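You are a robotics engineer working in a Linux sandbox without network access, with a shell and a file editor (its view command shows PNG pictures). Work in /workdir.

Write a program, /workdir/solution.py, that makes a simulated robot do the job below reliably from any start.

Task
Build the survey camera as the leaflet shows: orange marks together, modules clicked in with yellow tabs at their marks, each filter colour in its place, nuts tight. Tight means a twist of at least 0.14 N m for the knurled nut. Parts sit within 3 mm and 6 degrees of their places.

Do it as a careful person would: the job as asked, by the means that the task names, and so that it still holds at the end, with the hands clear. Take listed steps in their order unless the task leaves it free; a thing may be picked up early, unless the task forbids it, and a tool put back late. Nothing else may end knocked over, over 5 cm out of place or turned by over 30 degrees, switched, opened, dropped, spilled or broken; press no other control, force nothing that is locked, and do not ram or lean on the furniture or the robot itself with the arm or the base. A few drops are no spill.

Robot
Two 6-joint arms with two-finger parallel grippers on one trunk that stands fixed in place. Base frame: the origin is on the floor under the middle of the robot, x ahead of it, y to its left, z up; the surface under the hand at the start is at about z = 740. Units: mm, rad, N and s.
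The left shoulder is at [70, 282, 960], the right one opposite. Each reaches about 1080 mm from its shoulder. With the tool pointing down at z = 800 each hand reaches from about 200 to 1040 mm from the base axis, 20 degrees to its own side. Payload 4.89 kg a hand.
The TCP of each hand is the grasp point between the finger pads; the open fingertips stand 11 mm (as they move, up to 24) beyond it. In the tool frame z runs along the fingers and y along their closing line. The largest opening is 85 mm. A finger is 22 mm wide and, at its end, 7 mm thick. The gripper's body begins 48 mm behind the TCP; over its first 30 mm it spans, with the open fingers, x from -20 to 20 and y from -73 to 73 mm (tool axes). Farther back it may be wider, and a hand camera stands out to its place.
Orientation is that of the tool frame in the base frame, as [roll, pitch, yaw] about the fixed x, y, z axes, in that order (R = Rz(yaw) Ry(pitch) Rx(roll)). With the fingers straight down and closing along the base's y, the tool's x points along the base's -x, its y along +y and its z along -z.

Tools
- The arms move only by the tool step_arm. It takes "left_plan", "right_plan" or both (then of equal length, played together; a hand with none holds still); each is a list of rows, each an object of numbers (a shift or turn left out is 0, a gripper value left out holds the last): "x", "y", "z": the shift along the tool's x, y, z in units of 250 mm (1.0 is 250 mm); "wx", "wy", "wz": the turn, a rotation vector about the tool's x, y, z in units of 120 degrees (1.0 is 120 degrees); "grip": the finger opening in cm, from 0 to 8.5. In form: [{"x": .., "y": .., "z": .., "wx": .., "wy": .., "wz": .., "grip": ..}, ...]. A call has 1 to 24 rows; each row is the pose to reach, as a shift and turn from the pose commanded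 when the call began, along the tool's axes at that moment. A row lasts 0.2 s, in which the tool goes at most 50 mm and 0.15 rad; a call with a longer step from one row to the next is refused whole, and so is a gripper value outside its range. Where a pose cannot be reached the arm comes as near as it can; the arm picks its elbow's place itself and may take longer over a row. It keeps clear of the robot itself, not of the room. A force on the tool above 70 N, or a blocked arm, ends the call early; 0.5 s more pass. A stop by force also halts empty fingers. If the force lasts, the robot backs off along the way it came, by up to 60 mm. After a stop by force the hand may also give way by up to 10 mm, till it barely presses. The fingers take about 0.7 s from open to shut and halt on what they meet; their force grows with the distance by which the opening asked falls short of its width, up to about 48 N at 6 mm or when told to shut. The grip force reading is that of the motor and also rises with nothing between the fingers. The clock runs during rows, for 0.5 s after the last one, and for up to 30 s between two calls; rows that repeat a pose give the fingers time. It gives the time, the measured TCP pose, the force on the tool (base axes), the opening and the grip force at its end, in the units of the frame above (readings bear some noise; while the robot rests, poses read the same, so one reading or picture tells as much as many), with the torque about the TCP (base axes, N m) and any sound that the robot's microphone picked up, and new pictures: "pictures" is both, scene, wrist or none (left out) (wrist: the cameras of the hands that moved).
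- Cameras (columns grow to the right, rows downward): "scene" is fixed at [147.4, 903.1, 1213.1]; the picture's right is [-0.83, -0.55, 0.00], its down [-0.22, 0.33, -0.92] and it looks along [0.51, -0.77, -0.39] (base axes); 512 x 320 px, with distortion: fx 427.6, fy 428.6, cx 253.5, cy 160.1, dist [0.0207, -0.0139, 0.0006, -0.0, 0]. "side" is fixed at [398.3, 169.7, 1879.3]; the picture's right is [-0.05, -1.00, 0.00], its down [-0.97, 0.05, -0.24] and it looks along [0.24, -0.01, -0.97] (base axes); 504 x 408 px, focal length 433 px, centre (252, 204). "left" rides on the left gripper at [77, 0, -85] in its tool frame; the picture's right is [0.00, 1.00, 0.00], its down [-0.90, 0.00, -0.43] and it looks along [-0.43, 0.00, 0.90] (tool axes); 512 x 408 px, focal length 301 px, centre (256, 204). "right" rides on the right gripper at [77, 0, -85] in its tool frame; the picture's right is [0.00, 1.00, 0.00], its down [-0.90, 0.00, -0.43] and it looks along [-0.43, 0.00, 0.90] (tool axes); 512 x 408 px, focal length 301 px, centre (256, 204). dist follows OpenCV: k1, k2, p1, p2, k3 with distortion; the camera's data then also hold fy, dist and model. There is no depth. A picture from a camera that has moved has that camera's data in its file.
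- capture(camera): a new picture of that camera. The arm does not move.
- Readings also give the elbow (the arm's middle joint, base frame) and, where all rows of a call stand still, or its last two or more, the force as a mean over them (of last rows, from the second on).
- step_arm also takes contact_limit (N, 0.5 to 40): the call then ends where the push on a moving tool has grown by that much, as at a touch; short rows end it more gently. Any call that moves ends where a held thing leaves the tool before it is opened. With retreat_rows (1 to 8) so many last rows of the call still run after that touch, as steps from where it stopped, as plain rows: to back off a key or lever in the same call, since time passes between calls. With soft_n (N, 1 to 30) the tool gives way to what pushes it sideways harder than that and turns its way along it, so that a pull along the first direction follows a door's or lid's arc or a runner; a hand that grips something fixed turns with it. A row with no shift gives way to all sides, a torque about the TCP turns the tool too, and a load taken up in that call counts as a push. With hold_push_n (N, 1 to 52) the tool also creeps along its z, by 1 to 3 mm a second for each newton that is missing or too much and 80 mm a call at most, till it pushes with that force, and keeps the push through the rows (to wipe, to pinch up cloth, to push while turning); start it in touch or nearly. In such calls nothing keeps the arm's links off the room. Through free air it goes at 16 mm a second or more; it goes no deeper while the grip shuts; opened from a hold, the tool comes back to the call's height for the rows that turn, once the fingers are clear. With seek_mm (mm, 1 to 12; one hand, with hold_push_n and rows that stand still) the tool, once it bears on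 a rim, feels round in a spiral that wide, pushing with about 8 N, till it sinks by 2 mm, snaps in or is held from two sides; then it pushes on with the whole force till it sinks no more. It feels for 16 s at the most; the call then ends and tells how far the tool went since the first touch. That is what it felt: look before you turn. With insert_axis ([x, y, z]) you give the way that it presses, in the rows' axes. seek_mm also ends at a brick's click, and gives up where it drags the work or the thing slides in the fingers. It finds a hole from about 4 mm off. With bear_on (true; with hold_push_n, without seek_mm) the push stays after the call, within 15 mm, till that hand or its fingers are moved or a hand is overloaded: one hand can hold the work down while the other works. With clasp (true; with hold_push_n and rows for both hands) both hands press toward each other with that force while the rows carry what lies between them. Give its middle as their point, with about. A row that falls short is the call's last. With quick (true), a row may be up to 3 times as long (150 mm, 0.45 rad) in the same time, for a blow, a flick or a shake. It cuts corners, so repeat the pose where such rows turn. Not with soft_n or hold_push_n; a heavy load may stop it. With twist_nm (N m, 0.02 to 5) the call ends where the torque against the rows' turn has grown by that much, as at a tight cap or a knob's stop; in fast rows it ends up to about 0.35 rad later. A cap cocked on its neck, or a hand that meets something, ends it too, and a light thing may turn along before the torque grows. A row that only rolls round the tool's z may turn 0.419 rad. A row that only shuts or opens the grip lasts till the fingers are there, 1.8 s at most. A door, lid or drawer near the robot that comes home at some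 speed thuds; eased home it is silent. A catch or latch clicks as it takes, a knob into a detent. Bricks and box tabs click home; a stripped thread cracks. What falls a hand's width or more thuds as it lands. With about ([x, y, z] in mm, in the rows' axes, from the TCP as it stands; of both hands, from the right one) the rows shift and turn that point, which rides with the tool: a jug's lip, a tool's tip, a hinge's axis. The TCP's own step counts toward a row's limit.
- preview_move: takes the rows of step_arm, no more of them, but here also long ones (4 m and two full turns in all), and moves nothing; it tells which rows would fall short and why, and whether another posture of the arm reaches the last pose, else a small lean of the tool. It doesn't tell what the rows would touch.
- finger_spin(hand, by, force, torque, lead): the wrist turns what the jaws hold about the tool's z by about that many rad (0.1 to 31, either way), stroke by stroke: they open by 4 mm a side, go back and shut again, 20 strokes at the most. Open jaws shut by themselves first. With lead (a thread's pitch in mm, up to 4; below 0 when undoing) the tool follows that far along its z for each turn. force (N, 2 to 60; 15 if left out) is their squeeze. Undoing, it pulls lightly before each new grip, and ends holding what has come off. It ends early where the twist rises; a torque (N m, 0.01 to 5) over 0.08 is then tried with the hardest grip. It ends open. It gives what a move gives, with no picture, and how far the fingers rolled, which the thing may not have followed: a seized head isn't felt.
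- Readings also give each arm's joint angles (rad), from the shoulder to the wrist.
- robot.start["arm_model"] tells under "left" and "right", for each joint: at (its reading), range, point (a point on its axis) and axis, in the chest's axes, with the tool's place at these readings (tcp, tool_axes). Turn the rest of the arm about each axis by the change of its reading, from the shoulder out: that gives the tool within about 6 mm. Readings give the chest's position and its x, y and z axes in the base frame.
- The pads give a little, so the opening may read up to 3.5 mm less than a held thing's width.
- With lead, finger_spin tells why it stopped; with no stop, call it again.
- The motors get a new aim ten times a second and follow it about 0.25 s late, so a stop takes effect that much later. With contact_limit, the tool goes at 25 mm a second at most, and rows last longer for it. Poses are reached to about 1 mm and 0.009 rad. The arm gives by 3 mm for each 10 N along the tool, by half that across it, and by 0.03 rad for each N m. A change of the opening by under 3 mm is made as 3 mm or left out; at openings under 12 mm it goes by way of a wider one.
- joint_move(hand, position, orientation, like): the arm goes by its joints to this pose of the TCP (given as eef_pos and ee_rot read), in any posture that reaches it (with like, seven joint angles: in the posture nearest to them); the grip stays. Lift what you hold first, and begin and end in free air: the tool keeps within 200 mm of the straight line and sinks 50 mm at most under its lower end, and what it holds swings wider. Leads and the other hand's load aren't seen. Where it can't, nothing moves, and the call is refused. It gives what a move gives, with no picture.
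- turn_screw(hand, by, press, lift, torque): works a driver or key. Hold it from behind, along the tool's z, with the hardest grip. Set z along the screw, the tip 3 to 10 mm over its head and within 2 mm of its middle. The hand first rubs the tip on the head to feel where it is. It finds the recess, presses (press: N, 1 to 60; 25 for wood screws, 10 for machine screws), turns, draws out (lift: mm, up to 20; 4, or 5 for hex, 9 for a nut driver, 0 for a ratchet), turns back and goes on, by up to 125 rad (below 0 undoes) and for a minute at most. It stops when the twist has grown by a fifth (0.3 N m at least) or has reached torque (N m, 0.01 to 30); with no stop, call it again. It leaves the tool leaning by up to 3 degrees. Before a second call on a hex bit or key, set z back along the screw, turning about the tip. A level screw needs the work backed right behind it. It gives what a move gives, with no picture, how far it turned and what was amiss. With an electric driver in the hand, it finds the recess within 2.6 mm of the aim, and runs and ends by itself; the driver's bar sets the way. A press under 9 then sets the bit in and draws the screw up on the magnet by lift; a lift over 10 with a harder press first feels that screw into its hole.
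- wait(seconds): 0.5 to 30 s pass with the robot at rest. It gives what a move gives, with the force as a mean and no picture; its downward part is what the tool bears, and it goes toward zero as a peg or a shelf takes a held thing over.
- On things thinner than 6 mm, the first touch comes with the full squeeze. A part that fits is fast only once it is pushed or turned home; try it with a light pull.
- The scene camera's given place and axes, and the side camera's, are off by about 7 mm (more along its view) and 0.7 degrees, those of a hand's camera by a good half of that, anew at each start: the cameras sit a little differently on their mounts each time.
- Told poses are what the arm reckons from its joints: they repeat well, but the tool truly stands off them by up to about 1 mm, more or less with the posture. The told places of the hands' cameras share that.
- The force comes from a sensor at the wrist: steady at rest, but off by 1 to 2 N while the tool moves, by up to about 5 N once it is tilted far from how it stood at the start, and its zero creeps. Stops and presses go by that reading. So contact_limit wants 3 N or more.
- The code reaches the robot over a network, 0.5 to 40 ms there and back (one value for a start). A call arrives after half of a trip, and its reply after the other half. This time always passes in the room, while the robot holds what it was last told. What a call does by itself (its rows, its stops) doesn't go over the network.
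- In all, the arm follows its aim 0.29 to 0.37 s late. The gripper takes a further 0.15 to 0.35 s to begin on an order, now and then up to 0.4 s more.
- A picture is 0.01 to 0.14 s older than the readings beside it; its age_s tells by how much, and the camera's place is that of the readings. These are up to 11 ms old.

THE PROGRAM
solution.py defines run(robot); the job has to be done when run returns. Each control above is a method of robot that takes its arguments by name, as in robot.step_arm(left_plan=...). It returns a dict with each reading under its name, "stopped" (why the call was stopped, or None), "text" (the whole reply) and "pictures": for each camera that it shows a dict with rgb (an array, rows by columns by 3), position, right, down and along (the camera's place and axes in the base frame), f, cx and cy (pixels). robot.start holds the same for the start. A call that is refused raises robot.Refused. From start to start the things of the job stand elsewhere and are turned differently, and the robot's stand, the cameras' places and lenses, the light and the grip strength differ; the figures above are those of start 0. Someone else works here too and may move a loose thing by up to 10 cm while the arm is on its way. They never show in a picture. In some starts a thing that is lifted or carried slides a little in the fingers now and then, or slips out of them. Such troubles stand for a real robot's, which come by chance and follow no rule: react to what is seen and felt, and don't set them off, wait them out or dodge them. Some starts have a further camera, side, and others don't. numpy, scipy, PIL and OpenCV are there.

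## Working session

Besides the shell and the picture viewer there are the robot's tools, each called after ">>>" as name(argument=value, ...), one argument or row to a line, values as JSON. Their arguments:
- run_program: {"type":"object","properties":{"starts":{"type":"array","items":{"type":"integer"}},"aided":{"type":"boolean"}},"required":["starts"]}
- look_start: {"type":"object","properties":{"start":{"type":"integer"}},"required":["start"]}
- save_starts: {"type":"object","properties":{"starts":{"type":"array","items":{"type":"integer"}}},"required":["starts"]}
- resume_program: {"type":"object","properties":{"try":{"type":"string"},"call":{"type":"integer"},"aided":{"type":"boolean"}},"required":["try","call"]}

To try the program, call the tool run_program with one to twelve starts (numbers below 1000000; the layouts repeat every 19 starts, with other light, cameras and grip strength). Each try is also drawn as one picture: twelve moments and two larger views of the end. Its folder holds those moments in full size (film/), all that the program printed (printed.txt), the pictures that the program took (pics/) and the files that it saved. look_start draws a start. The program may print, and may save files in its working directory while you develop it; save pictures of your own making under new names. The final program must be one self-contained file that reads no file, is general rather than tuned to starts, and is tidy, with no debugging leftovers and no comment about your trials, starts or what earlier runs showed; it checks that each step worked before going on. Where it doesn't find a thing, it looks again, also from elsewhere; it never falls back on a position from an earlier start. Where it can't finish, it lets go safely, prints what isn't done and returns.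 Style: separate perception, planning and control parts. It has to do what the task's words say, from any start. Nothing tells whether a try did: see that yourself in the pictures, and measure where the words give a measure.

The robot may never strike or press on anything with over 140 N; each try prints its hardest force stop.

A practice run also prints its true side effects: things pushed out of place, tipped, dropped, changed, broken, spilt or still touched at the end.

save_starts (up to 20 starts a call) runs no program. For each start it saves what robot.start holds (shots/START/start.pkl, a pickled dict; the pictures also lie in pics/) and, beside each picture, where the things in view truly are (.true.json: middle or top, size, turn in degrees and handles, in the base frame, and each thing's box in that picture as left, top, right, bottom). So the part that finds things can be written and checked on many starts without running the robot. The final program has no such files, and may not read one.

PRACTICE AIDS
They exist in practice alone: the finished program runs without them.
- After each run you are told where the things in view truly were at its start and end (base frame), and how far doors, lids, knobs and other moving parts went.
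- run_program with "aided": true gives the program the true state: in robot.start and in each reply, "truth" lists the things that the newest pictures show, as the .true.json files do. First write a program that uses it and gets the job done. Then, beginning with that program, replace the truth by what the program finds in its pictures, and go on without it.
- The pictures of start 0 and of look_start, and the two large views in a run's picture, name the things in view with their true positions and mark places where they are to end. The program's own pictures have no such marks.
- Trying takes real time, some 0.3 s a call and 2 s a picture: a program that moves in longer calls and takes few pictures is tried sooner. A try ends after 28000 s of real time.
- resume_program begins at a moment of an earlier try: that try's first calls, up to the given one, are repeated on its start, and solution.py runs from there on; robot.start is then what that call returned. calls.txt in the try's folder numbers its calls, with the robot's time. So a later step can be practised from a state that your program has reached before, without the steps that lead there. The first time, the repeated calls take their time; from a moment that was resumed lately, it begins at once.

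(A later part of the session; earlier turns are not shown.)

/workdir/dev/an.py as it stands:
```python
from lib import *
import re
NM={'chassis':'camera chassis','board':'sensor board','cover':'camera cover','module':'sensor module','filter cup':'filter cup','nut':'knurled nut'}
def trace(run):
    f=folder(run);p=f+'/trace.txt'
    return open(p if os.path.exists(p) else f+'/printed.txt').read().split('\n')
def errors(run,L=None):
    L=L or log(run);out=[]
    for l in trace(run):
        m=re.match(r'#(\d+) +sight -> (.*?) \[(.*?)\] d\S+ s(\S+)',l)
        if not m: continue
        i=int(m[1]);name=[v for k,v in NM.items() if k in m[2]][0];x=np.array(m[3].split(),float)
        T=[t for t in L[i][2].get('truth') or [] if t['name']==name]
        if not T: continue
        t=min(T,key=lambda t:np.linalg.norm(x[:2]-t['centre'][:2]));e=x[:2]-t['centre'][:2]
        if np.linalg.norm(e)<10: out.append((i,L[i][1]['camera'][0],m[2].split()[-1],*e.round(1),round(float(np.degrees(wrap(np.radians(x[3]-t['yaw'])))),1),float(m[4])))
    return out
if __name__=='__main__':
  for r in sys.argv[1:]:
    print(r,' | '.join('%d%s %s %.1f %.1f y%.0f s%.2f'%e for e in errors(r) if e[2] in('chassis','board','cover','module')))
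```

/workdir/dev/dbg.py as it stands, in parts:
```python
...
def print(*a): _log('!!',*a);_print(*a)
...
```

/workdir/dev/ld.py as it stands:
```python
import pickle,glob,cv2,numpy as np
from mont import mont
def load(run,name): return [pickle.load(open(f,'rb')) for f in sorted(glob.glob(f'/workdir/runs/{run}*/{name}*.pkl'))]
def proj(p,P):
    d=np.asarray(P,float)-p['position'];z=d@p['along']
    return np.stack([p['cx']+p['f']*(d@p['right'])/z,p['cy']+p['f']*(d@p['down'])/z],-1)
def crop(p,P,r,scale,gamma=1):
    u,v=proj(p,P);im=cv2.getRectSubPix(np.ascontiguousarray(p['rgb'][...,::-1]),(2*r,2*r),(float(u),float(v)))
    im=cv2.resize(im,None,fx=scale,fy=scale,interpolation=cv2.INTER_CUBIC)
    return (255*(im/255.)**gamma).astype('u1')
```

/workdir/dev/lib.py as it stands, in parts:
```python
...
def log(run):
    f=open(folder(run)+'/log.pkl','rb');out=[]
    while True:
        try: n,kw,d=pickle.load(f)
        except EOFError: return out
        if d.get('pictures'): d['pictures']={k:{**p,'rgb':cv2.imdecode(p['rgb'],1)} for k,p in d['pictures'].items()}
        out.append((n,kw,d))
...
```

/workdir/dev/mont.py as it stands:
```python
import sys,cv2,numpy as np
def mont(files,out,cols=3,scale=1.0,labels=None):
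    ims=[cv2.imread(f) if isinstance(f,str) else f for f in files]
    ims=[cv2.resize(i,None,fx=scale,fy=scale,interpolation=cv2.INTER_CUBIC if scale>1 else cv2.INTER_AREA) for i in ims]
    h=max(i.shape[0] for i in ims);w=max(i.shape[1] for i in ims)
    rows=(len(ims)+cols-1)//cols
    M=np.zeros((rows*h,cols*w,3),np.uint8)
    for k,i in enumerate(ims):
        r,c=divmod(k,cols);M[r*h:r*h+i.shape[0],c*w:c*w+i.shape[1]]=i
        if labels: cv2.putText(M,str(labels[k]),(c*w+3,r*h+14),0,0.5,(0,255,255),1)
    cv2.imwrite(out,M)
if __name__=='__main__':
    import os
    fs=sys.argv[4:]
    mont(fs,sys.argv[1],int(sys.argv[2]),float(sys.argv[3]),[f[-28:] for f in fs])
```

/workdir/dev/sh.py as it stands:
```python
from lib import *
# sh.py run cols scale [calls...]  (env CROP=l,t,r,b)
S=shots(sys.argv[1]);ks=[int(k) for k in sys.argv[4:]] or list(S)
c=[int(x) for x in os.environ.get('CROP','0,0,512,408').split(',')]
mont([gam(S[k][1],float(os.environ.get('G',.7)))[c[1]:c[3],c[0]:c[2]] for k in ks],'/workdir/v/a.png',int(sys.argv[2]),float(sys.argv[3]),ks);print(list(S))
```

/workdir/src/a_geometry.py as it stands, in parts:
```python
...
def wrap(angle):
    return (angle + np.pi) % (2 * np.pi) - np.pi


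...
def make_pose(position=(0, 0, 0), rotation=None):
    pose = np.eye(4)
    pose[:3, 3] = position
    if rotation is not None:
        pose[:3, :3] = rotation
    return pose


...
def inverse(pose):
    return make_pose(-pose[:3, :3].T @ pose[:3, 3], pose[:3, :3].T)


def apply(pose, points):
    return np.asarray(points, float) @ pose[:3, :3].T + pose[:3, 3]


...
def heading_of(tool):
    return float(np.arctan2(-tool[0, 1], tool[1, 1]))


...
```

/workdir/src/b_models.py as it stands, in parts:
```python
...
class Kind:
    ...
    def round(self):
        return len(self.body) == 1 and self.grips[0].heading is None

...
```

```bash
cd /workdir/dev; cat > pl.py <<'E'
from lib import *
# pl.py run from to : compact list of calls
L=log(sys.argv[1]);a,b=int(sys.argv[2]),int(sys.argv[3])
for i in range(a,min(b+1,len(L))):
    n,kw,d=L[i]
    h=kw.get('hand') or kw.get('camera') or ('left' if 'left_plan' in kw else 'right')
    pl=kw.get(h+'_plan') or []
    if 'refused' in d: print(i,n,d);continue
    o={k:v for k,v in kw.items() if 'plan' not in k and k not in('hand','camera')}
    g=pl[-1].get('grip') if pl else None
    R=Rotation.from_euler('xyz',d[h+'_ee_rot']).as_matrix() if h+'_ee_rot' in d else None
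    if R is None: print(i,n,h);continue
    print(i,n[:4],h[0],len(pl) or '',o or '','' if g is None else f'g{g*10:.0f}',f"t{d['clock']:.0f}",d[h+'_eef_pos'],f"h{np.degrees(heading_of(make_pose(rotation=R))):.1f}",'F',d[h+'_force'],'M',d[h+'_moment'],'gap',d[h+'_finger_gap'],d[h+'_finger_force'],d.get('heard',''),(d['stopped'] or '')[:int(os.environ.get('W',70))])
E
W=170 python3 pl.py 13_21 423 452; W=170 python3 pl.py 13_20 0 0; for s in 20 23; do grep -n -B8 "come tight" ../runs/013_start$s/trace.txt | cut -c1-200; done
```

```text
423 step r 8 {'contact_limit': 4.0}  t656 [865.4, -82.8, 811.7] h118.3 F [-0.3, -0.1, 0.3] M [0.0, -0.03, 0.02] gap 17.2 43.8  stopped in row 6 (right hand): the force on the tool changed by as much as was asked; the commanded pose now lies on the row's line, as far along as the tool got
424 step r 3 {'hold_push_n': 6.0}  t658 [865.4, -83.1, 809.0] h118.1 F [-1.5, -0.6, 5.9] M [0.02, 0.03, -0.08] gap 16.5 43.7  
425 fing r  {'by': 20.0, 'force': 15, 'torque': 0.07, 'lead': 0.8}  t718 [865.0, -84.3, 808.1] h-141.5 F [-0.7, -0.4, -0.3] M [0.05, -0.1, 0.0] gap 25.2 0.1  
426 step r 24   t723 [865.1, -84.6, 808.1] h22.3 F [-0.2, 0.1, 0.0] M [-0.01, -0.03, 0.0] gap 25.2 0.0  
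427 step r 14   t726 [865.0, -84.3, 807.9] h118.1 F [-0.6, -0.4, 0.1] M [0.06, -0.09, 0.0] gap 25.2 0.2  
428 fing r  {'by': 20.0, 'force': 15, 'torque': 0.07, 'lead': 0.8}  t792 [865.0, -83.9, 805.8] h-127.8 F [-0.9, -0.4, -0.2] M [0.05, -0.14, 0.01] gap 26.0 0.1  
429 step r 24   t797 [865.3, -84.0, 805.9] h35.8 F [-0.8, -0.3, 0.4] M [0.04, -0.13, -0.01] gap 26.0 0.0  
430 step r 12   t800 [865.5, -83.6, 805.2] h117.9 F [-0.7, -0.7, 0.0] M [0.1, -0.11, 0.01] gap 26.0 0.0  
431 fing r  {'by': 20.0, 'force': 15, 'torque': 0.07, 'lead': 0.8}  t812 [865.2, -83.9, 805.5] h86.3 F [-0.9, -0.2, -0.1] M [0.03, -0.13, 0.01] gap 26.0 0.0  the twist at the wrist rose to the torque asked for
432 step r 5   t814 [864.8, -84.2, 805.5] h118.3 F [-0.5, -0.4, 0.1] M [0.06, -0.08, -0.01] gap 26.0 0.1  
433 step r 1  g0 t816 [864.8, -84.2, 805.4] h118.2 F [-1.7, -0.9, 0.6] M [0.02, -0.04, -0.03] gap 16.8 43.8  
434 step r 3 {'hold_push_n': 18.0}  t817 [864.8, -84.2, 805.4] h118.1 F [-6.0, -2.6, 17.2] M [0.05, 0.03, -0.07] gap 16.8 44.0  
435 step r 24 {'twist_nm': 0.22}  t823 [865.2, -84.3, 804.0] h97.4 F [-1.5, -0.4, 2.9] M [0.06, -0.09, -0.06] gap 16.0 44.1  stopped in row 13 (right hand): the torque grew by the amount asked; the commanded pose is now the measured one
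436 step r 1  g26 t824 [865.2, -84.3, 802.7] h97.4 F [-0.6, -0.3, 0.0] M [0.05, -0.08, 0.01] gap 26.0 0.0  
437 step r 4   t826 [865.3, -84.5, 803.5] h118.0 F [-0.8, -0.3, 0.4] M [0.04, -0.13, 0.01] gap 26.0 0.1  
438 step r 1  g0 t827 [865.2, -84.5, 803.4] h118.4 F [-1.0, 0.0, 0.0] M [-0.1, 0.09, -0.03] gap 17.2 43.9  
439 step r 3 {'hold_push_n': 26.0}  t828 [865.0, -84.6, 802.8] h118.4 F [-7.4, -2.8, 21.6] M [0.01, 0.11, -0.02] gap 17.2 43.7  
440 step r 24 {'twist_nm': 0.22}  t832 [866.1, -85.9, 801.2] h99.6 F [-3.1, -0.4, 3.2] M [-0.09, 0.12, -0.01] gap 16.0 43.8  stopped in row 12 (right hand): the torque grew by the amount asked; the commanded pose is now the measured one
441 step r 1  g26 t833 [866.3, -85.9, 800.8] h99.9 F [-0.5, -0.8, 2.1] M [0.08, -0.09, 0.0] gap 26.0 0.0  
442 step r 4   t834 [865.8, -85.8, 801.0] h118.7 F [-1.3, -0.1, 1.6] M [0.02, -0.13, -0.02] gap 26.0 0.3  
443 step r 1  g0 t835 [865.9, -85.8, 801.4] h118.7 F [-0.1, -0.1, 0.0] M [0.01, -0.22, 0.01] gap 17.2 44.1  
444 step r 3 {'hold_push_n': 34.0}  t837 [865.9, -85.8, 801.3] h118.6 F [-8.1, -3.2, 30.0] M [-0.06, 0.2, -0.03] gap 17.2 43.8  
445 step r 24 {'twist_nm': 0.22}  t841 [866.7, -87.7, 801.4] h101.3 F [-3.5, -1.2, 3.6] M [0.11, -0.22, -0.05] gap 16.0 44.4  stopped in row 11 (right hand): the torque grew by the amount asked; the commanded pose is now the measured one
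446 step r 1  g26 t843 [866.6, -87.7, 801.3] h101.3 F [-0.9, -0.4, -0.4] M [0.07, -0.14, 0.01] gap 26.0 0.0  
447 step r 4   t845 [866.5, -87.3, 801.1] h118.9 F [-0.7, 0.6, 2.3] M [0.04, -0.04, 0.01] gap 26.0 0.1  
448 step r 6   t846 [866.3, -87.9, 862.4] h118.8 F [-1.1, -0.5, -0.7] M [0.08, -0.16, 0.0] gap 26.0 0.0  
449 step r 17   t850 [728.6, -102.9, 829.0] h15.4 F [-0.8, -0.2, 0.1] M [0.04, -0.12, 0.02] gap 26.0 0.0  
450 step r 12 {'contact_limit': 6.0}  t853 [728.6, -102.6, 774.5] h15.4 F [-1.2, -0.2, 0.2] M [0.03, -0.17, 0.01] gap 26.0 0.1  
451 step r 8 {'contact_limit': 4.0}  t856 [728.8, -102.7, 763.9] h15.4 F [-0.4, -0.4, 0.5] M [0.06, -0.07, 0.02] gap 26.0 0.1  stopped in row 8 (right hand): the force on the tool changed by as much as was asked; the commanded pose now lies on the row's line, as far along as the tool got
452 step r 1  g30 t857 [728.8, -102.7, 763.8] h15.4 F [-0.6, -0.7, 0.2] M [0.1, -0.09, 0.02] gap 30.0 0.1  
0 star r    t0 [503.6, -425.7, 1050.6] h0.0 F [0.0, 0.0, 0.0] M [0.0, 0.0, 0.0] gap 85.3 0.1  
146-#403   press -> (6.0,) {} z 785.1 F [-1.0, -0.5, 5.4] M [-0.07, 0.01, 0.03] gap 17.3  None
147-#404   press -> (4.0,) {} z 785.0 F [-0.4, 0.0, 3.9] M [-0.1, -0.03, 0.03] gap 17.3  None
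148-#405   press -> (10.0,) {'seek_mm': 4} z 781.5 F [1.5, -4.0, 1.7] M [-0.05, 0.07, -0.02] gap 16.7  stopped in row 3 (right hand): it sank and bears again, or is held from two sides; the commanded 
149-#406   spin -> (20.0,) {} z 779.8 F [-0.4, 0.1, 0.8] M [-0.01, -0.05, 0.02] gap 26.5  (20.001, None)
150-#409   spin -> (20.0,) {} z 777.7 F [-0.2, 0.3, 0.9] M [-0.04, -0.04, 0.02] gap 26.5  (17.82, 'the twist at the wrist rose to the torque asked for')
151-#412   press -> (18.0,) {} z 777.5 F [-5.1, -1.4, 18.1] M [0.0, 0.11, -0.02] gap 17.3  None
152-#417   press -> (26.0,) {} z 775.4 F [-7.2, -2.3, 25.6] M [0.0, 0.14, 0.03] gap 17.3  None
153-#422   press -> (34.0,) {} z 773.3 F [-9.7, -2.0, 32.3] M [-0.13, 0.12, 0.01] gap 17.3  None
154:!! the nut at (-71, -41) did not come tight
169-#534   press -> (6.0,) {} z 786.3 F [-2.2, 1.4, 7.3] M [-0.03, 0.15, 0.02] gap 17.2  None
170-#535   press -> (4.0,) {} z 786.1 F [-1.0, 0.9, 3.8] M [-0.03, 0.08, 0.01] gap 17.2  None
171-#536   press -> (10.0,) {'seek_mm': 4} z 781.8 F [6.5, 4.3, 7.1] M [0.02, -0.08, -0.06] gap 17.2  None
172-#537   spin -> (20.0,) {} z 780.1 F [0.7, 0.4, 0.0] M [-0.03, 0.08, 0.01] gap 26.0  (19.722, None)
173-#540   spin -> (20.0,) {} z 777.8 F [0.7, 0.2, -0.7] M [-0.03, 0.08, 0.02] gap 26.0  (17.994, 'the twist at the wrist rose to the torque asked for')
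174-#543   press -> (18.0,) {} z 777.6 F [-4.6, 3.4, 19.3] M [0.03, 0.21, 0.09] gap 16.4  None
175-#548   press -> (26.0,) {} z 776.5 F [-8.8, 5.2, 23.8] M [0.06, 0.32, 0.01] gap 16.0  None
176-#553   press -> (34.0,) {} z 773.6 F [-7.2, 4.7, 27.7] M [0.12, 0.31, -0.03] gap 16.0  None
177:!! the nut at (-71, -41) did not come tight
```

```bash
cd /workdir/dev; grep -n -B16 -m1 "did not go in" ../runs/013_start24/trace.txt | cut -c1-200; echo; cut -c1-220 ../runs/013_start27/trace.txt | head -48
```

```text
29-#124   press -> (25.0,) {} z 752.5 F [-6.4, -2.9, 24.4] M [-0.03, 0.16, 0.02] gap 14.1  None
30-#125   press -> (38.0,) {} z 751.4 F [-10.0, -4.2, 35.6] M [-0.05, 0.3, 0.01] gap 14.1 snap None
31-#127 t228 confirm 
32-#128   confirm -> [ 779.92  -60.79  740.4  -179.93    0.  ] s0.77
33-#128 t228 fit L module [836.95 222.08 748.4  -68.03] -> module at (0, 25) cost 8 tilt 0 w14.0 gaps 27.0 27.0
34-#131   sight -> module [836.68 223.02 748.4  -70.56] d1.0 s0.95 m0.23
35-#136   grip -> gap 14.1
36-#140   sight -> chassis [ 780.96  -59.73  740.4  -179.5 ] d1.5 s0.76 m0.57
37-#140 t249 insert seat z 750.4
38-#152   press -> (10.0,) {} z 755.9 F [-2.5, 1.4, 10.9] M [0.08, 0.08, 0.05] gap 14.1  None
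39-#153   press -> (4.0,) {} z 755.9 F [-0.9, 0.8, 4.3] M [-0.02, 0.0, 0.01] gap 14.1  None
40-#154   press -> (10.0,) {'seek_mm': 4} z 752.2 F [0.6, 0.1, 1.4] M [-0.03, 0.05, 0.0] gap 14.1 snap stopped in row 3 (left hand): it sank and bears again, or is held from two sides; the commanded p
41-#155   press -> (25.0,) {} z 752.2 F [-5.5, 3.9, 23.6] M [0.1, 0.23, 0.02] gap 14.1  None
42-#156   press -> (38.0,) {} z 752.1 F [-9.5, 6.6, 37.7] M [0.13, 0.34, 0.04] gap 14.1  None
43-#157   press -> (50.0,) {} z 752.1 F [-12.9, 8.5, 50.1] M [0.25, 0.44, 0.05] gap 14.1  None
44-#158   press -> (4.0,) {} z 752.1 F [-2.6, 1.9, 7.7] M [0.01, -0.04, 0.04] gap 14.1  None
45:!! the module at (0, 25) did not go in

#28   calibrate -> [-1.37 -0.15  9.69  7.65  5.54  5.35] z 740.68
#39   calibrate -> [0.13 4.83 5.97 0.25 0.16 0.89] z 740.86
#41   sight -> chassis [954.48 -49.34 740.    97.39] d1.0 s0.94 m0.58
#41   begin -> [('boa', 914, 185), ('cov', 905, -326), ('nut', 719, -125), ('nut', 756, 1), ('nut', 706, -3), ('mod', 788, 205), ('pur', 777, -96), ('blu', 768, -177), ('whi', 665, -248), ('mod', 747, 283), ('mod', 709, 
#41 t67 relocate L nut [756.3    1.13 740.77 -15.  ] -> [686.   -60.   740.77 -30.  ] cost 1 tilt 0 w17.2 gaps 30.2 30.2
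#43   sight -> nut [756.45   0.88 740.77   0.  ] d0.3 s1.00 m1.00
#46   grip -> gap 17.2
#53 t91 relocate R purple filter cup [777.38 -95.67 740.77  15.  ] -> [ 672.   -144.    740.77   15.  ] cost 0 tilt 0 w31.5 gaps 44.5 44.5
#56   sight -> purple filter cup [777.4  -95.17 740.77   0.  ] d0.5 s0.90 m1.00
#61   grip -> gap 31.6
#68 t124 relocate R yellow filter cup [ 853.6  -130.63  740.77   15.  ] -> [ 728.   -158.    740.77  -45.  ] cost 5 tilt 0 w31.5 gaps 44.5 44.5
#70   sight -> yellow filter cup [ 853.7  -130.31  740.77    0.  ] d0.3 s0.97 m1.00
#75   grip -> gap 31.2
#82 t150 drag R chassis [954.48 -49.34 740.    97.39] -> [784.48 -49.34 740.    97.39] cost 25 tilt 0 w3.0 gaps 16.0 16.0
#84   sight -> chassis [953.32 -48.49 740.    97.25] d1.4 s0.94 m0.55
#87   grip -> gap 2.8
#92   sight -> chassis [931.41 -48.94 740.77  97.23] d1.3 s0.96 m0.54
!! the chassis met something on its way
#92 t172 drag R chassis [931.41 -48.94 740.77  97.23] -> [791.41 -48.94 740.77  97.23] cost 14 tilt 0 w3.0 gaps 16.0 16.0
#94   sight -> chassis [931.48 -48.77 740.77  97.2 ] d0.2 s0.91 m0.52
#98   grip -> gap 2.8
#104   sight -> chassis [792.63 -48.98 740.77  96.89] d0.7 s0.94 m0.51
#104 t198 fit L board [913.64 184.65 748.   -93.9 ] -> board at (0, 0) cost 36 tilt 0 w8.0 gaps 21.0 21.0
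#107   sight -> chassis [793.03 -49.62 740.77  97.06] d0.8 s0.97 m0.50
#110   sight -> board [913.89 184.76 748.   -93.93] d0.3 s0.89 m0.56
#113   grip -> gap 8.0
#115 t220 insert seat z 748.8
!! the board slipped from the fingers
#136   sight -> chassis [793.24 -49.4  740.77  97.11] d0.5 s0.83 m0.52
!! no board can be brought to its place
#156   sight -> chassis [793.21 -49.32 740.77  97.12] d1.3 s0.83 m0.50
!! no board can be brought to its place
#176   sight -> chassis [793.37 -49.55 740.77  97.1 ] d0.6 s0.84 m0.53
!! no board can be brought to its place
#196   sight -> chassis [793.28 -49.48 740.77  97.1 ] d0.7 s0.83 m0.53
!! no board can be brought to its place
#216   sight -> chassis [793.4  -49.56 740.77  97.11] d0.3 s0.84 m0.52
!! no board can be brought to its place
#236   sight -> chassis [793.33 -49.17 740.77  97.12] d1.2 s0.82 m0.53
!! no board can be brought to its place
#256   sight -> chassis [793.37 -49.39 740.77  97.12] d0.7 s0.83 m0.51
!! DONE 0 480.8
```

```bash
cd /workdir/dev; W=200 python3 pl.py 13_27 87 90;  W=300 python3 pl.py 13_27 113 118; python3 - <<'E'
from lib import *
L=log('13_27')
print(L[116][2]['text'][-500:])
for i in (110,114,121,122,125,135,136):
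    print(i,[(t['name'],t['centre'],t['yaw'],t.get('tilt'),t.get('foot_top_z')) for t in L[i][2].get('truth') or [] if 'board' in t['name']])
E
grep -n -B8 -A12 "slipped" ../runs/013_start23/trace.txt | cut -c1-200; python3 sh.py 13_27 3 1 110 114 135 136 
```

```text
87 step r 1  g0 t163 [905.7, -81.2, 771.6] h97.3 F [-0.6, 0.0, 0.3] M [0.02, -0.08, 0.06] gap 2.8 46.0  
88 step r 24 {'contact_limit': 10.0}  t164 [882.8, -80.8, 771.0] h97.3 F [-3.3, -0.1, 1.3] M [-0.03, -0.1, 0.0] gap 2.8 46.7  stopped in row 7 (right hand): the force on the tool changed by as much as was asked; the commanded pose now lies on the row's line, as far along as the tool got
89 step r 1  g16 t166 [884.1, -80.7, 770.8] h97.3 F [-0.9, -0.2, 0.2] M [0.03, -0.13, -0.01] gap 15.9 0.0  
90 step r 6   t168 [884.1, -80.9, 833.2] h97.3 F [-0.7, -0.2, 0.0] M [0.03, -0.1, -0.03] gap 15.9 0.1  
113 step l 1  g0 t218 [914.2, 185.2, 779.2] h86.0 F [-0.4, -0.1, 0.5] M [0.02, -0.04, 0.02] gap 8.0 50.8  
114 capture left
115 step l 6   t220 [914.4, 185.0, 841.2] h86.0 F [-0.4, 0.0, -0.6] M [0.01, -0.07, 0.0] gap 8.0 50.9  
116 step l 24   t224 [821.2, 3.7, 841.2] h-44.3 F [0.3, -0.4, 0.4] M [0.07, 0.03, 0.01] gap 0.0 41.0  stopped in row 20 (left hand): the held thing left the tool; the commanded pose is now the measured one
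117 step l 17   t229 [450.2, 479.5, 1000.4] h-0.1 F [0.4, 0.0, -0.2] M [-0.01, 0.02, -0.01] gap 0.0 40.3  
118 step r 11  g85 t232 [580.7, -110.4, 1053.3] h-0.2 F [-0.8, -0.5, 0.0] M [0.06, -0.13, 0.0] gap 85.2 0.1  
0, 3.138]
right_force: [-0.4, -0.2, 0.4]
right_moment: [0.03, -0.05, 0.0]
right_finger_gap: 85.2
right_finger_force: 0.1
right_joint angles: [-0.499, -0.23, 0.0, 2.149, 1.916, 1.571, -0.496]
right_elbow: [-22.0, -367.1, 1374.0]
left joints allow a turn about the tool's z of: [2.618, -3.491]
chest position: [0.0, 0.0, 960.0]
chest axes: [[1.0, 0.0, 0.0], [0.0, 1.0, -0.0001], [0.0, 0.0001, 1.0]]
stopped in row 20 (left hand): the held thing left the tool; the commanded pose is now the measured one
110 [('sensor board', [913.0, 185.0, 755.0], -94.0, 0, [748.0, 762.0])]
114 [('sensor board', [914.0, 185.0, 755.0], -94.0, 0, [748.0, 762.0])]
121 [('sensor board', [850.0, 16.0, 779.0], 151.0, 31, [740.0, 818.0])]
122 [('sensor board', [850.0, 16.0, 779.0], 151.0, 31, [740.0, 818.0])]
125 [('sensor board', [850.0, 16.0, 779.0], 151.0, 31, [740.0, 818.0])]
135 [('sensor board', [850.0, 16.0, 779.0], 151.0, 31, [740.0, 818.0])]
136 [('sensor board', [850.0, 16.0, 779.0], 151.0, 31, [740.0, 818.0])]
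37-#144   press -> (10.0,) {} z 753.9 F [-2.2, 0.7, 11.0] M [0.08, 0.17, 0.03] gap 14.0  None
38-#145   press -> (25.0,) {} z 753.7 F [-6.1, 2.7, 25.1] M [0.16, 0.27, 0.04] gap 14.0  None
39-#146   press -> (38.0,) {} z 752.4 F [-8.7, 4.3, 35.3] M [0.13, 0.43, 0.02] gap 14.0 snap None
40-#148 t254 confirm 
41-#149   confirm -> [757.53  49.17 740.8   27.47   0.  ] s0.57
42-#149 t254 fit L module [ 849.28  331.76  748.8  -151.5 ] -> module at (0, 25) cost 14 tilt 0 w14.0 gaps 27.0 27.0
43-#152   sight -> module [ 847.74  331.15  748.8  -148.56] d1.7 s0.90 m0.19
44-#157   grip -> gap 14.0
45:!! the module slipped from the fingers
46-#180   sight -> chassis [757.47  49.42 740.8   27.46] d1.1 s0.76 m0.54
47-#180 t312 fit L module [817.48 249.53 748.8  -39.31] -> module at (0, 25) cost 15 tilt 0 w14.0 gaps 27.0 27.0
48-#182   sight -> module [815.93 249.59 748.8  -34.96] d1.6 s0.90 m0.57
49-!! the fingers did not close on the module
50-#187 t325 fit L module [860.05 412.95 748.8  142.  ] -> module at (0, 25) cost 39 tilt 0 w14.0 gaps 27.0 27.0
51-#190   sight -> module [ 858.08  411.61  748.8  -161.25] d2.4 s0.94 m0.08
52-!! the module lies otherwise than planned
53-#190 t332 fit L module [727.5  252.62 748.8  142.31] -> module at (0, 25) cost 40 tilt 0 w14.0 gaps 27.0 27.0
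54-#192   sight -> module [728.7  253.07 748.8  148.48] d1.3 s0.82 m0.08
55-#195   grip -> gap 14.0
56-#199   sight -> chassis [757.05  49.35 740.8   27.4 ] d0.4 s0.60 m0.54
57-#199 t346 insert seat z 750.8Traceback (most recent call last):
  File "/workdir/dev/sh.py", line 5, in <module>
    mont([gam(S[k][1],float(os.environ.get('G',.7)))[c[1]:c[3],c[0]:c[2]] for k in ks],'/workdir/v/a.png',int(sys.argv[2]),float(sys.argv[3]),ks);print(list(S))
              ~^^^
KeyError: 135
```

```bash
cd /workdir/dev; python3 sh.py 13_27 3 1 110 114 121 125 136 156; W=300 python3 pl.py 13_23 157 163;  python3 - <<'E'
from lib import *
L=log('13_23')
for i in (152,158,164,166,168,170,172,174,176,178,180,182):
    print(i,[(t['centre'],t['yaw'],t.get('tilt')) for t in L[i][2].get('truth') or [] if 'module' in t['name']])
E
```

```text
[3, 5, 7, 9, 12, 14, 16, 18, 20, 22, 24, 26, 28, 31, 33, 35, 37, 39, 41, 43, 47, 56, 62, 70, 76, 84, 92, 94, 104, 107, 110, 114, 119, 121, 123, 125, 128, 130, 132, 134, 136, 139, 141, 143, 145, 148, 150, 152, 154, 156, 159, 161, 163, 165, 168, 170, 172, 174, 176, 179, 181, 183, 185, 188, 190, 192, 194, 196, 199, 201, 203, 205, 208, 210, 212, 214, 216, 219, 221, 223, 225, 228, 230, 232, 234, 236, 239, 241, 243, 245, 248, 250, 252, 254, 256]
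157 step l 1  g0 t269 [847.5, 331.0, 783.3] h121.2 F [0.3, -0.3, 0.8] M [0.01, 0.04, 0.03] gap 14.0 46.9  
158 capture left
159 step l 6   t271 [847.7, 331.0, 844.6] h121.2 F [0.4, 0.3, -0.5] M [-0.03, 0.04, 0.02] gap 14.0 47.1  
160 step l 24   t276 [758.7, 104.7, 846.3] h-39.2 F [0.0, -0.4, -0.3] M [0.04, 0.02, 0.01] gap 0.0 37.7  stopped in row 24 (left hand): the held thing left the tool; the commanded pose is now the measured one
161 step l 14   t280 [449.3, 479.9, 1000.4] h-0.3 F [0.3, 0.2, 0.0] M [-0.02, 0.02, 0.02] gap 0.0 37.7  
162 step r 10  g85 t282 [564.9, -180.5, 1053.6] h0.2 F [0.1, -0.5, 0.6] M [0.07, 0.0, -0.02] gap 85.3 0.1  
163 capture right
152 [([857.0, 411.0, 758.0], -156.0, 0), ([847.0, 331.0, 758.0], -150.0, 0), ([816.0, 250.0, 758.0], -38.0, 0), ([705.0, 51.0, 760.0], 28.0, 0), ([697.0, 373.0, 750.0], -32.0, 0), ([728.0, 253.0, 758.0], 147.0, 0)]
158 [([857.0, 411.0, 758.0], -156.0, 0), ([847.0, 332.0, 758.0], -149.0, 1), ([816.0, 250.0, 758.0], -38.0, 0), ([705.0, 51.0, 760.0], 28.0, 0), ([697.0, 373.0, 750.0], -32.0, 0), ([728.0, 253.0, 758.0], 147.0, 0)]
164 [([857.0, 411.0, 758.0], -156.0, 0), ([728.0, 189.0, 750.0], 38.0, 0), ([816.0, 250.0, 758.0], -38.0, 0), ([705.0, 51.0, 760.0], 28.0, 0), ([697.0, 373.0, 750.0], -32.0, 0), ([728.0, 253.0, 758.0], 147.0, 0)]
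166 [([857.0, 411.0, 758.0], -156.0, 0), ([728.0, 189.0, 750.0], 38.0, 0), ([816.0, 250.0, 758.0], -38.0, 0), ([705.0, 51.0, 760.0], 28.0, 0), ([697.0, 373.0, 750.0], -32.0, 0), ([728.0, 253.0, 758.0], 147.0, 0)]
168 [([857.0, 411.0, 758.0], -156.0, 0), ([728.0, 189.0, 750.0], 38.0, 0), ([816.0, 250.0, 758.0], -38.0, 0), ([705.0, 51.0, 760.0], 28.0, 0), ([697.0, 373.0, 750.0], -32.0, 0), ([728.0, 253.0, 758.0], 147.0, 0)]
170 [([857.0, 411.0, 758.0], -156.0, 0), ([728.0, 189.0, 750.0], 38.0, 0), ([816.0, 250.0, 758.0], -38.0, 0), ([705.0, 51.0, 760.0], 28.0, 0), ([697.0, 373.0, 750.0], -32.0, 0), ([728.0, 253.0, 758.0], 147.0, 0)]
172 [([857.0, 411.0, 758.0], -156.0, 0), ([728.0, 189.0, 750.0], 38.0, 0), ([816.0, 250.0, 758.0], -38.0, 0), ([705.0, 51.0, 760.0], 28.0, 0), ([697.0, 373.0, 750.0], -32.0, 0), ([728.0, 253.0, 758.0], 147.0, 0)]
174 [([857.0, 411.0, 758.0], -156.0, 0), ([728.0, 189.0, 750.0], 38.0, 0), ([816.0, 250.0, 758.0], -38.0, 0), ([705.0, 51.0, 760.0], 28.0, 0), ([697.0, 373.0, 750.0], -32.0, 0), ([728.0, 253.0, 758.0], 147.0, 0)]
176 [([857.0, 411.0, 758.0], -156.0, 0), ([728.0, 189.0, 750.0], 38.0, 0), ([816.0, 250.0, 758.0], -38.0, 0), ([705.0, 51.0, 760.0], 28.0, 0), ([697.0, 373.0, 750.0], -32.0, 0), ([728.0, 253.0, 758.0], 147.0, 0)]
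178 [([857.0, 411.0, 758.0], -156.0, 0), ([728.0, 189.0, 750.0], 38.0, 0), ([816.0, 250.0, 758.0], -38.0, 0), ([705.0, 51.0, 760.0], 28.0, 0), ([697.0, 373.0, 750.0], -32.0, 0), ([728.0, 253.0, 758.0], 147.0, 0)]
180 [([857.0, 411.0, 758.0], -156.0, 0), ([728.0, 189.0, 750.0], 38.0, 0), ([816.0, 250.0, 758.0], -38.0, 0), ([705.0, 51.0, 760.0], 28.0, 0), ([697.0, 373.0, 750.0], -32.0, 0), ([728.0, 253.0, 758.0], 147.0, 0)]
182 [([857.0, 411.0, 758.0], -156.0, 0), ([728.0, 189.0, 750.0], 38.0, 0), ([816.0, 250.0, 758.0], -38.0, 0), ([705.0, 51.0, 760.0], 28.0, 0), ([697.0, 373.0, 750.0], -32.0, 0), ([728.0, 253.0, 758.0], 147.0, 0)]
```

View /workdir/v/a.png

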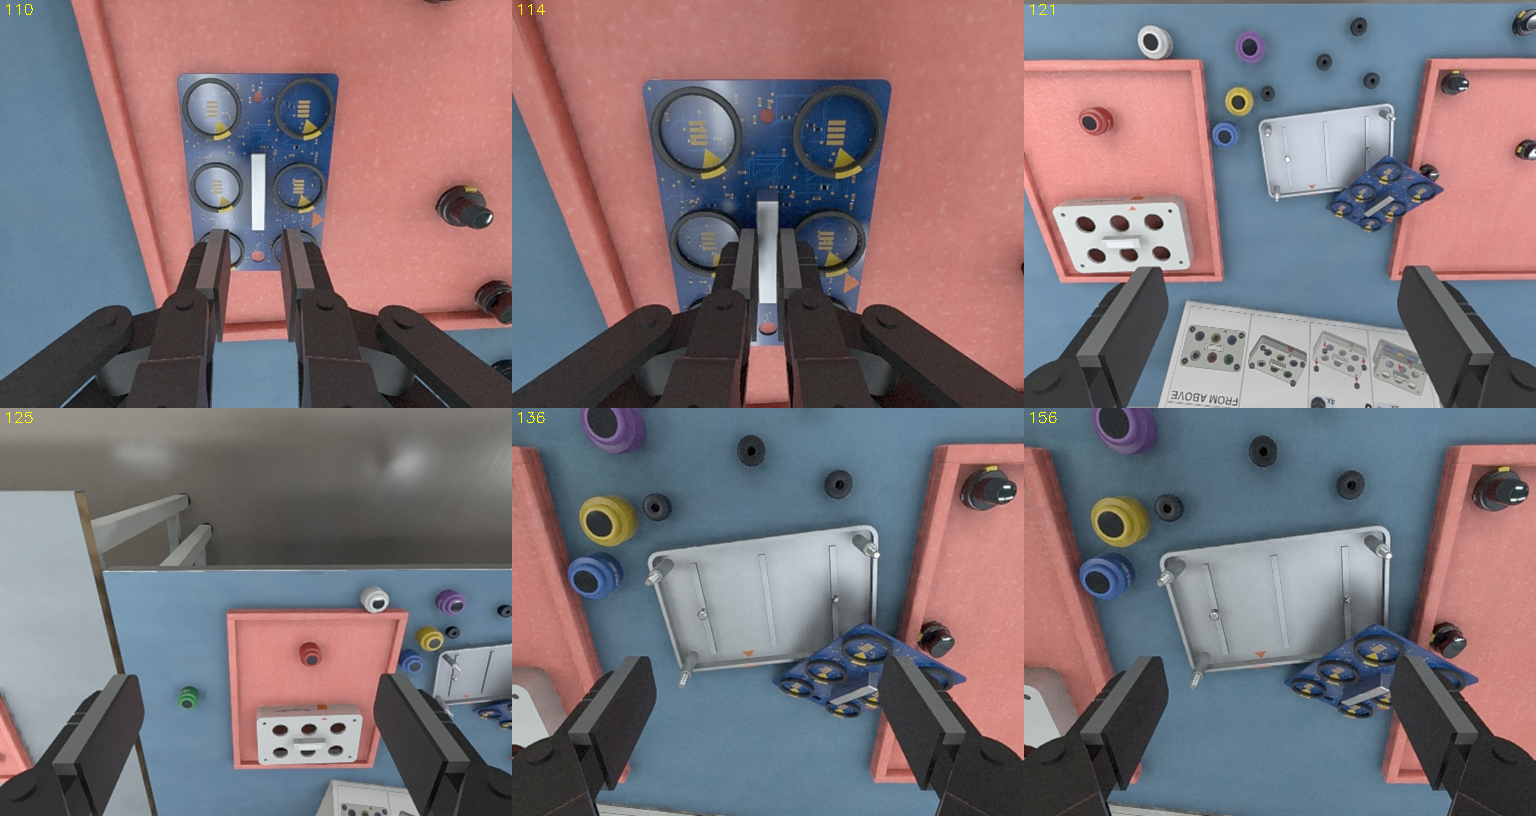

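```bash
cd /workdir/dev; grep -n "begin" ../runs/013_start26/trace.txt | cut -c1-600; grep -n -m1 -B3 "no filter" ../runs/013_start26/trace.txt | cut -c1-200; python3 sh.py 13_26 2 1.5 12 14 16 18 >/dev/null; cat mkscenes.py tp.py | head -40
```

```text
4:#41   begin -> [('boa', 884, 273), ('cov', 857, -276), ('nut', 725, -104), ('nut', 665, 28), ('pur', 720, 0), ('nut', 655, -38), ('mod', 798, 96), ('gre', 809, -443), ('whi', 702, -297), ('mod', 807, 204), ('nut', 645, 93), ('mod', 752, 365), ('mod', 715, 267), ('yel', 763, -368), ('red', 686, -443), ('mod', 805, 320), ('mod', 804, 368)]
116-#336   press -> (10.0,) {} z 754.8 F [-1.3, -1.0, 11.1] M [0.1, 0.23, 0.04] gap 31.5  None
117-#338 t546 confirm 
118-#339   confirm -> [790.65  -3.86 740.65 178.83   0.  ] s0.86
119:!! no filter cup can be brought to its place
from t2 import *
out={}
for s in range(20,26):
    S,tags,T=data(f'11_{s}');V=[View(S[i][1],85,MM[s][S[i][0]]) for i,t in tags if t=='survey'];sc=Scene();sc.bench_z=740.5;sc.read_all(V)
    out[s]=dict(bench_room=sc.bench_room,tray_room=sc.tray_room,fixtures=sc.fixtures,parts=[(p.kind.name,p.pose,p.colour) for p in [sc.assembly]+sc.loose])
pickle.dump(out,open('/workdir/dev/scenes.pkl','wb'))
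from t5 import *
K={k.name:k for k in (CHASSIS,BOARD,COVER,MODULE,CUP,NUT)}
D=pickle.load(open('/workdir/dev/scenes.pkl','rb'));ims=[]
for s in map(int,sys.argv[1:]):
    d=D[s];sc=Scene();sc.bench_z=740.5;sc.bench_room,sc.tray_room,sc.fixtures=d['bench_room'],d['tray_room'],d['fixtures']
    P=[Part(K[n],p,colour=c) for n,p,c in d['parts']];sc.assembly,sc.loose=P[0],P[1:];side=1;print('== start',s,sp(sc.assembly.pose),awkwardness(sc,sc.assembly.pose));ims.append(scene_pic(sc)[60:,150:750])
    for it in range(40):
        if len(sc.done)==len(LEAFLET): break
        t0=time.time();m=(plan_drag(sc) if not sc.done else None) or plan_fitting(sc,side) or plan_easing(sc)
        if not m:
            print('STUCK',[x.name for x in next_steps(sc)])
            for p in parts_for(sc,next_steps(sc)[0]):
                for side in (1,-1):
                    for fl in (0,np.pi):
                        g=p.kind.grips[0];h=hold_of(g,(g.heading or 0)+fl,0);o=sc.obstacles([p])
                        print('   ',sp(p.pose),side,[(round(stretch(side,raised(t,62))),round(np.degrees(wrist_turn(side,t))),round(clearance(apply(t,tool_points(21.)),o),1)) for t in (p.pose@h,next_steps(sc)[0].seat(sc.assembly.pose)@h)])
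            break
        side=m.side;tl=np.degrees(np.arccos(-m.hold[2,2]))
        if not m.step or m.cost>45 or tl>1: print('  %.1fs'%(time.time()-t0),side,m.part.name,m.part.place.round(),'->',m.step.name if m.step else sp(m.place.pose),'cost %.0f=%.0f+%.0f tilt %.0f gaps'%(m.cost,m.pick.cost,m.place.cost,tl),m.pick.gap,m.place.gap)
        if m.step:
            if not sc.done: ims.append(scene_pic(sc)[60:,150:750])
            sc.loose.remove(m.part);sc.done.append(m.step);sc.assembly=replace(sc.assembly,kind=assembly_kind(sc.done))
        else: sc.swap(m.part,replace(m.part,pose=m.place.pose))
mont(ims,'/workdir/v/a.png',4,.75)
```

View /workdir/v/a.png

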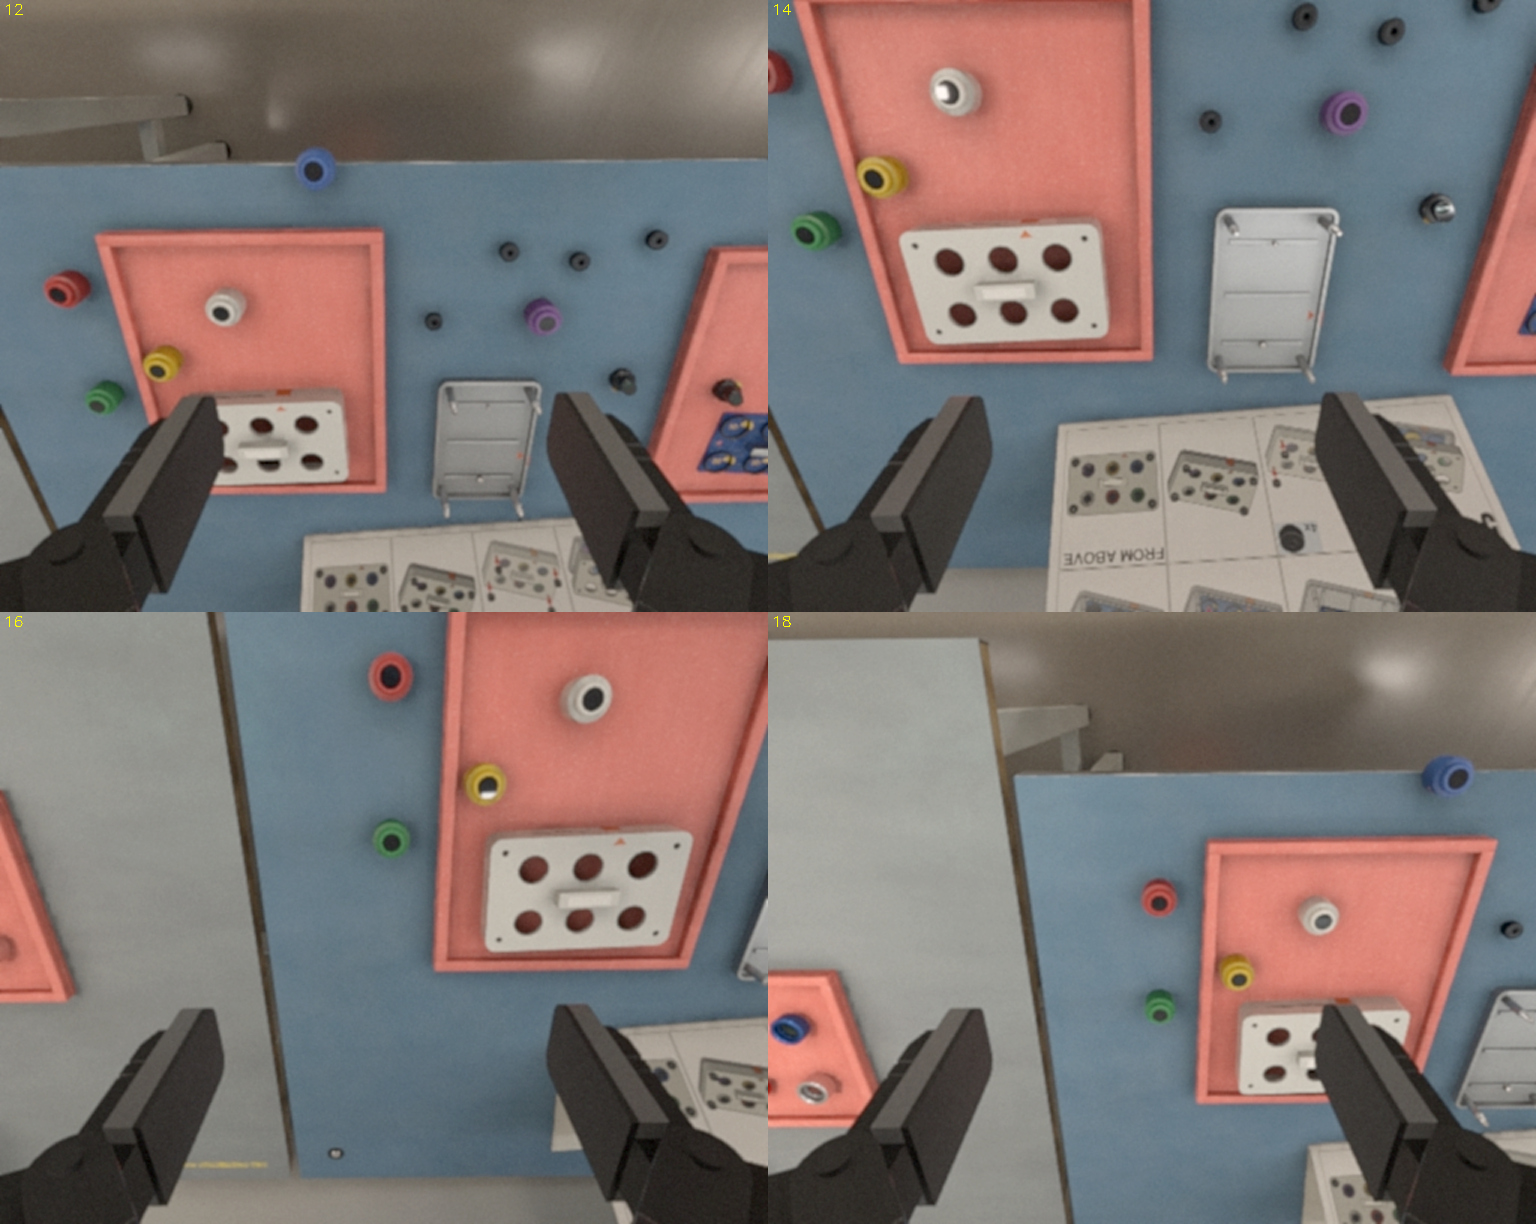

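```bash
cd /workdir/dev; cat > slides.py <<'E'
from an import *
# held part's true pose in the tool frame, first picture after closing against later pictures
def tool(d,h): return make_pose(d[h+'_eef_pos'],Rotation.from_euler('xyz',d[h+'_ee_rot']).as_matrix())
for r in sys.argv[1:]:
    L=log(r);last={};ref=None;out=[];n=0
    for i,(c,kw,d) in enumerate(L):
        if 'refused' in d: continue
        for h in('left','right'):
            if h+'_eef_pos' in d: last[h]=(tool(d,h),d[h+'_finger_gap'],d[h+'_finger_force'])
        if 'left the tool' in str(d.get('stopped')): out.append(f'#{i} SLIP')
        if c=='capture':
            T,g,f=last[kw['camera']]
            if f<20 or g<1: ref=None;continue
            ts=[t for t in d.get('truth') or [] if np.linalg.norm(apply(inverse(T),t['centre'])-(0,0,25))<22]
            if not ts: continue
            t=min(ts,key=lambda t:np.linalg.norm(apply(inverse(T),t['centre'])-(0,0,25)))
            cur=np.r_[apply(inverse(T),t['centre']),np.degrees(wrap(np.radians(t['yaw'])-heading_of(T))),t['tilt']]
            if ref is None or ref[0]!=t['name'] or i-ref[2]>12: ref=(t['name'],cur,i)
            else:
                n+=1;e=cur-ref[1];e[3]=(e[3]+180)%360-180
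                if np.abs(e[:3]).max()>1.4 or abs(e[3])>3 or abs(e[4])>2: out.append(f"#{i} {t['name'].split()[-1]} {e.round(1)}")
    print(r,n,out)
E
python3 slides.py 13_20 13_21 13_23 13_24 13_26 13_27 12_21
```

```text
13_20 12 []
13_21 20 []
13_23 12 ['#160 SLIP']
13_24 2 []
13_26 11 ['#122 module [ 1.5 -0.9 -0.4 -1.   1. ]', '#193 module [ 1.6  0.   0.3 -0.7  1. ]', '#217 module [-1.5 -0.2 -0.   0.1  0. ]']
13_27 0 ['#116 SLIP']
12_21 18 ['#311 module [ 0.6 -1.5  0.3 -0.3  0. ]', '#459 cover [-0.2 -0.8  1.  -0.7 12. ]', '#461 cover [ 0.7 -0.8  0.8 -0.2 25. ]']
```

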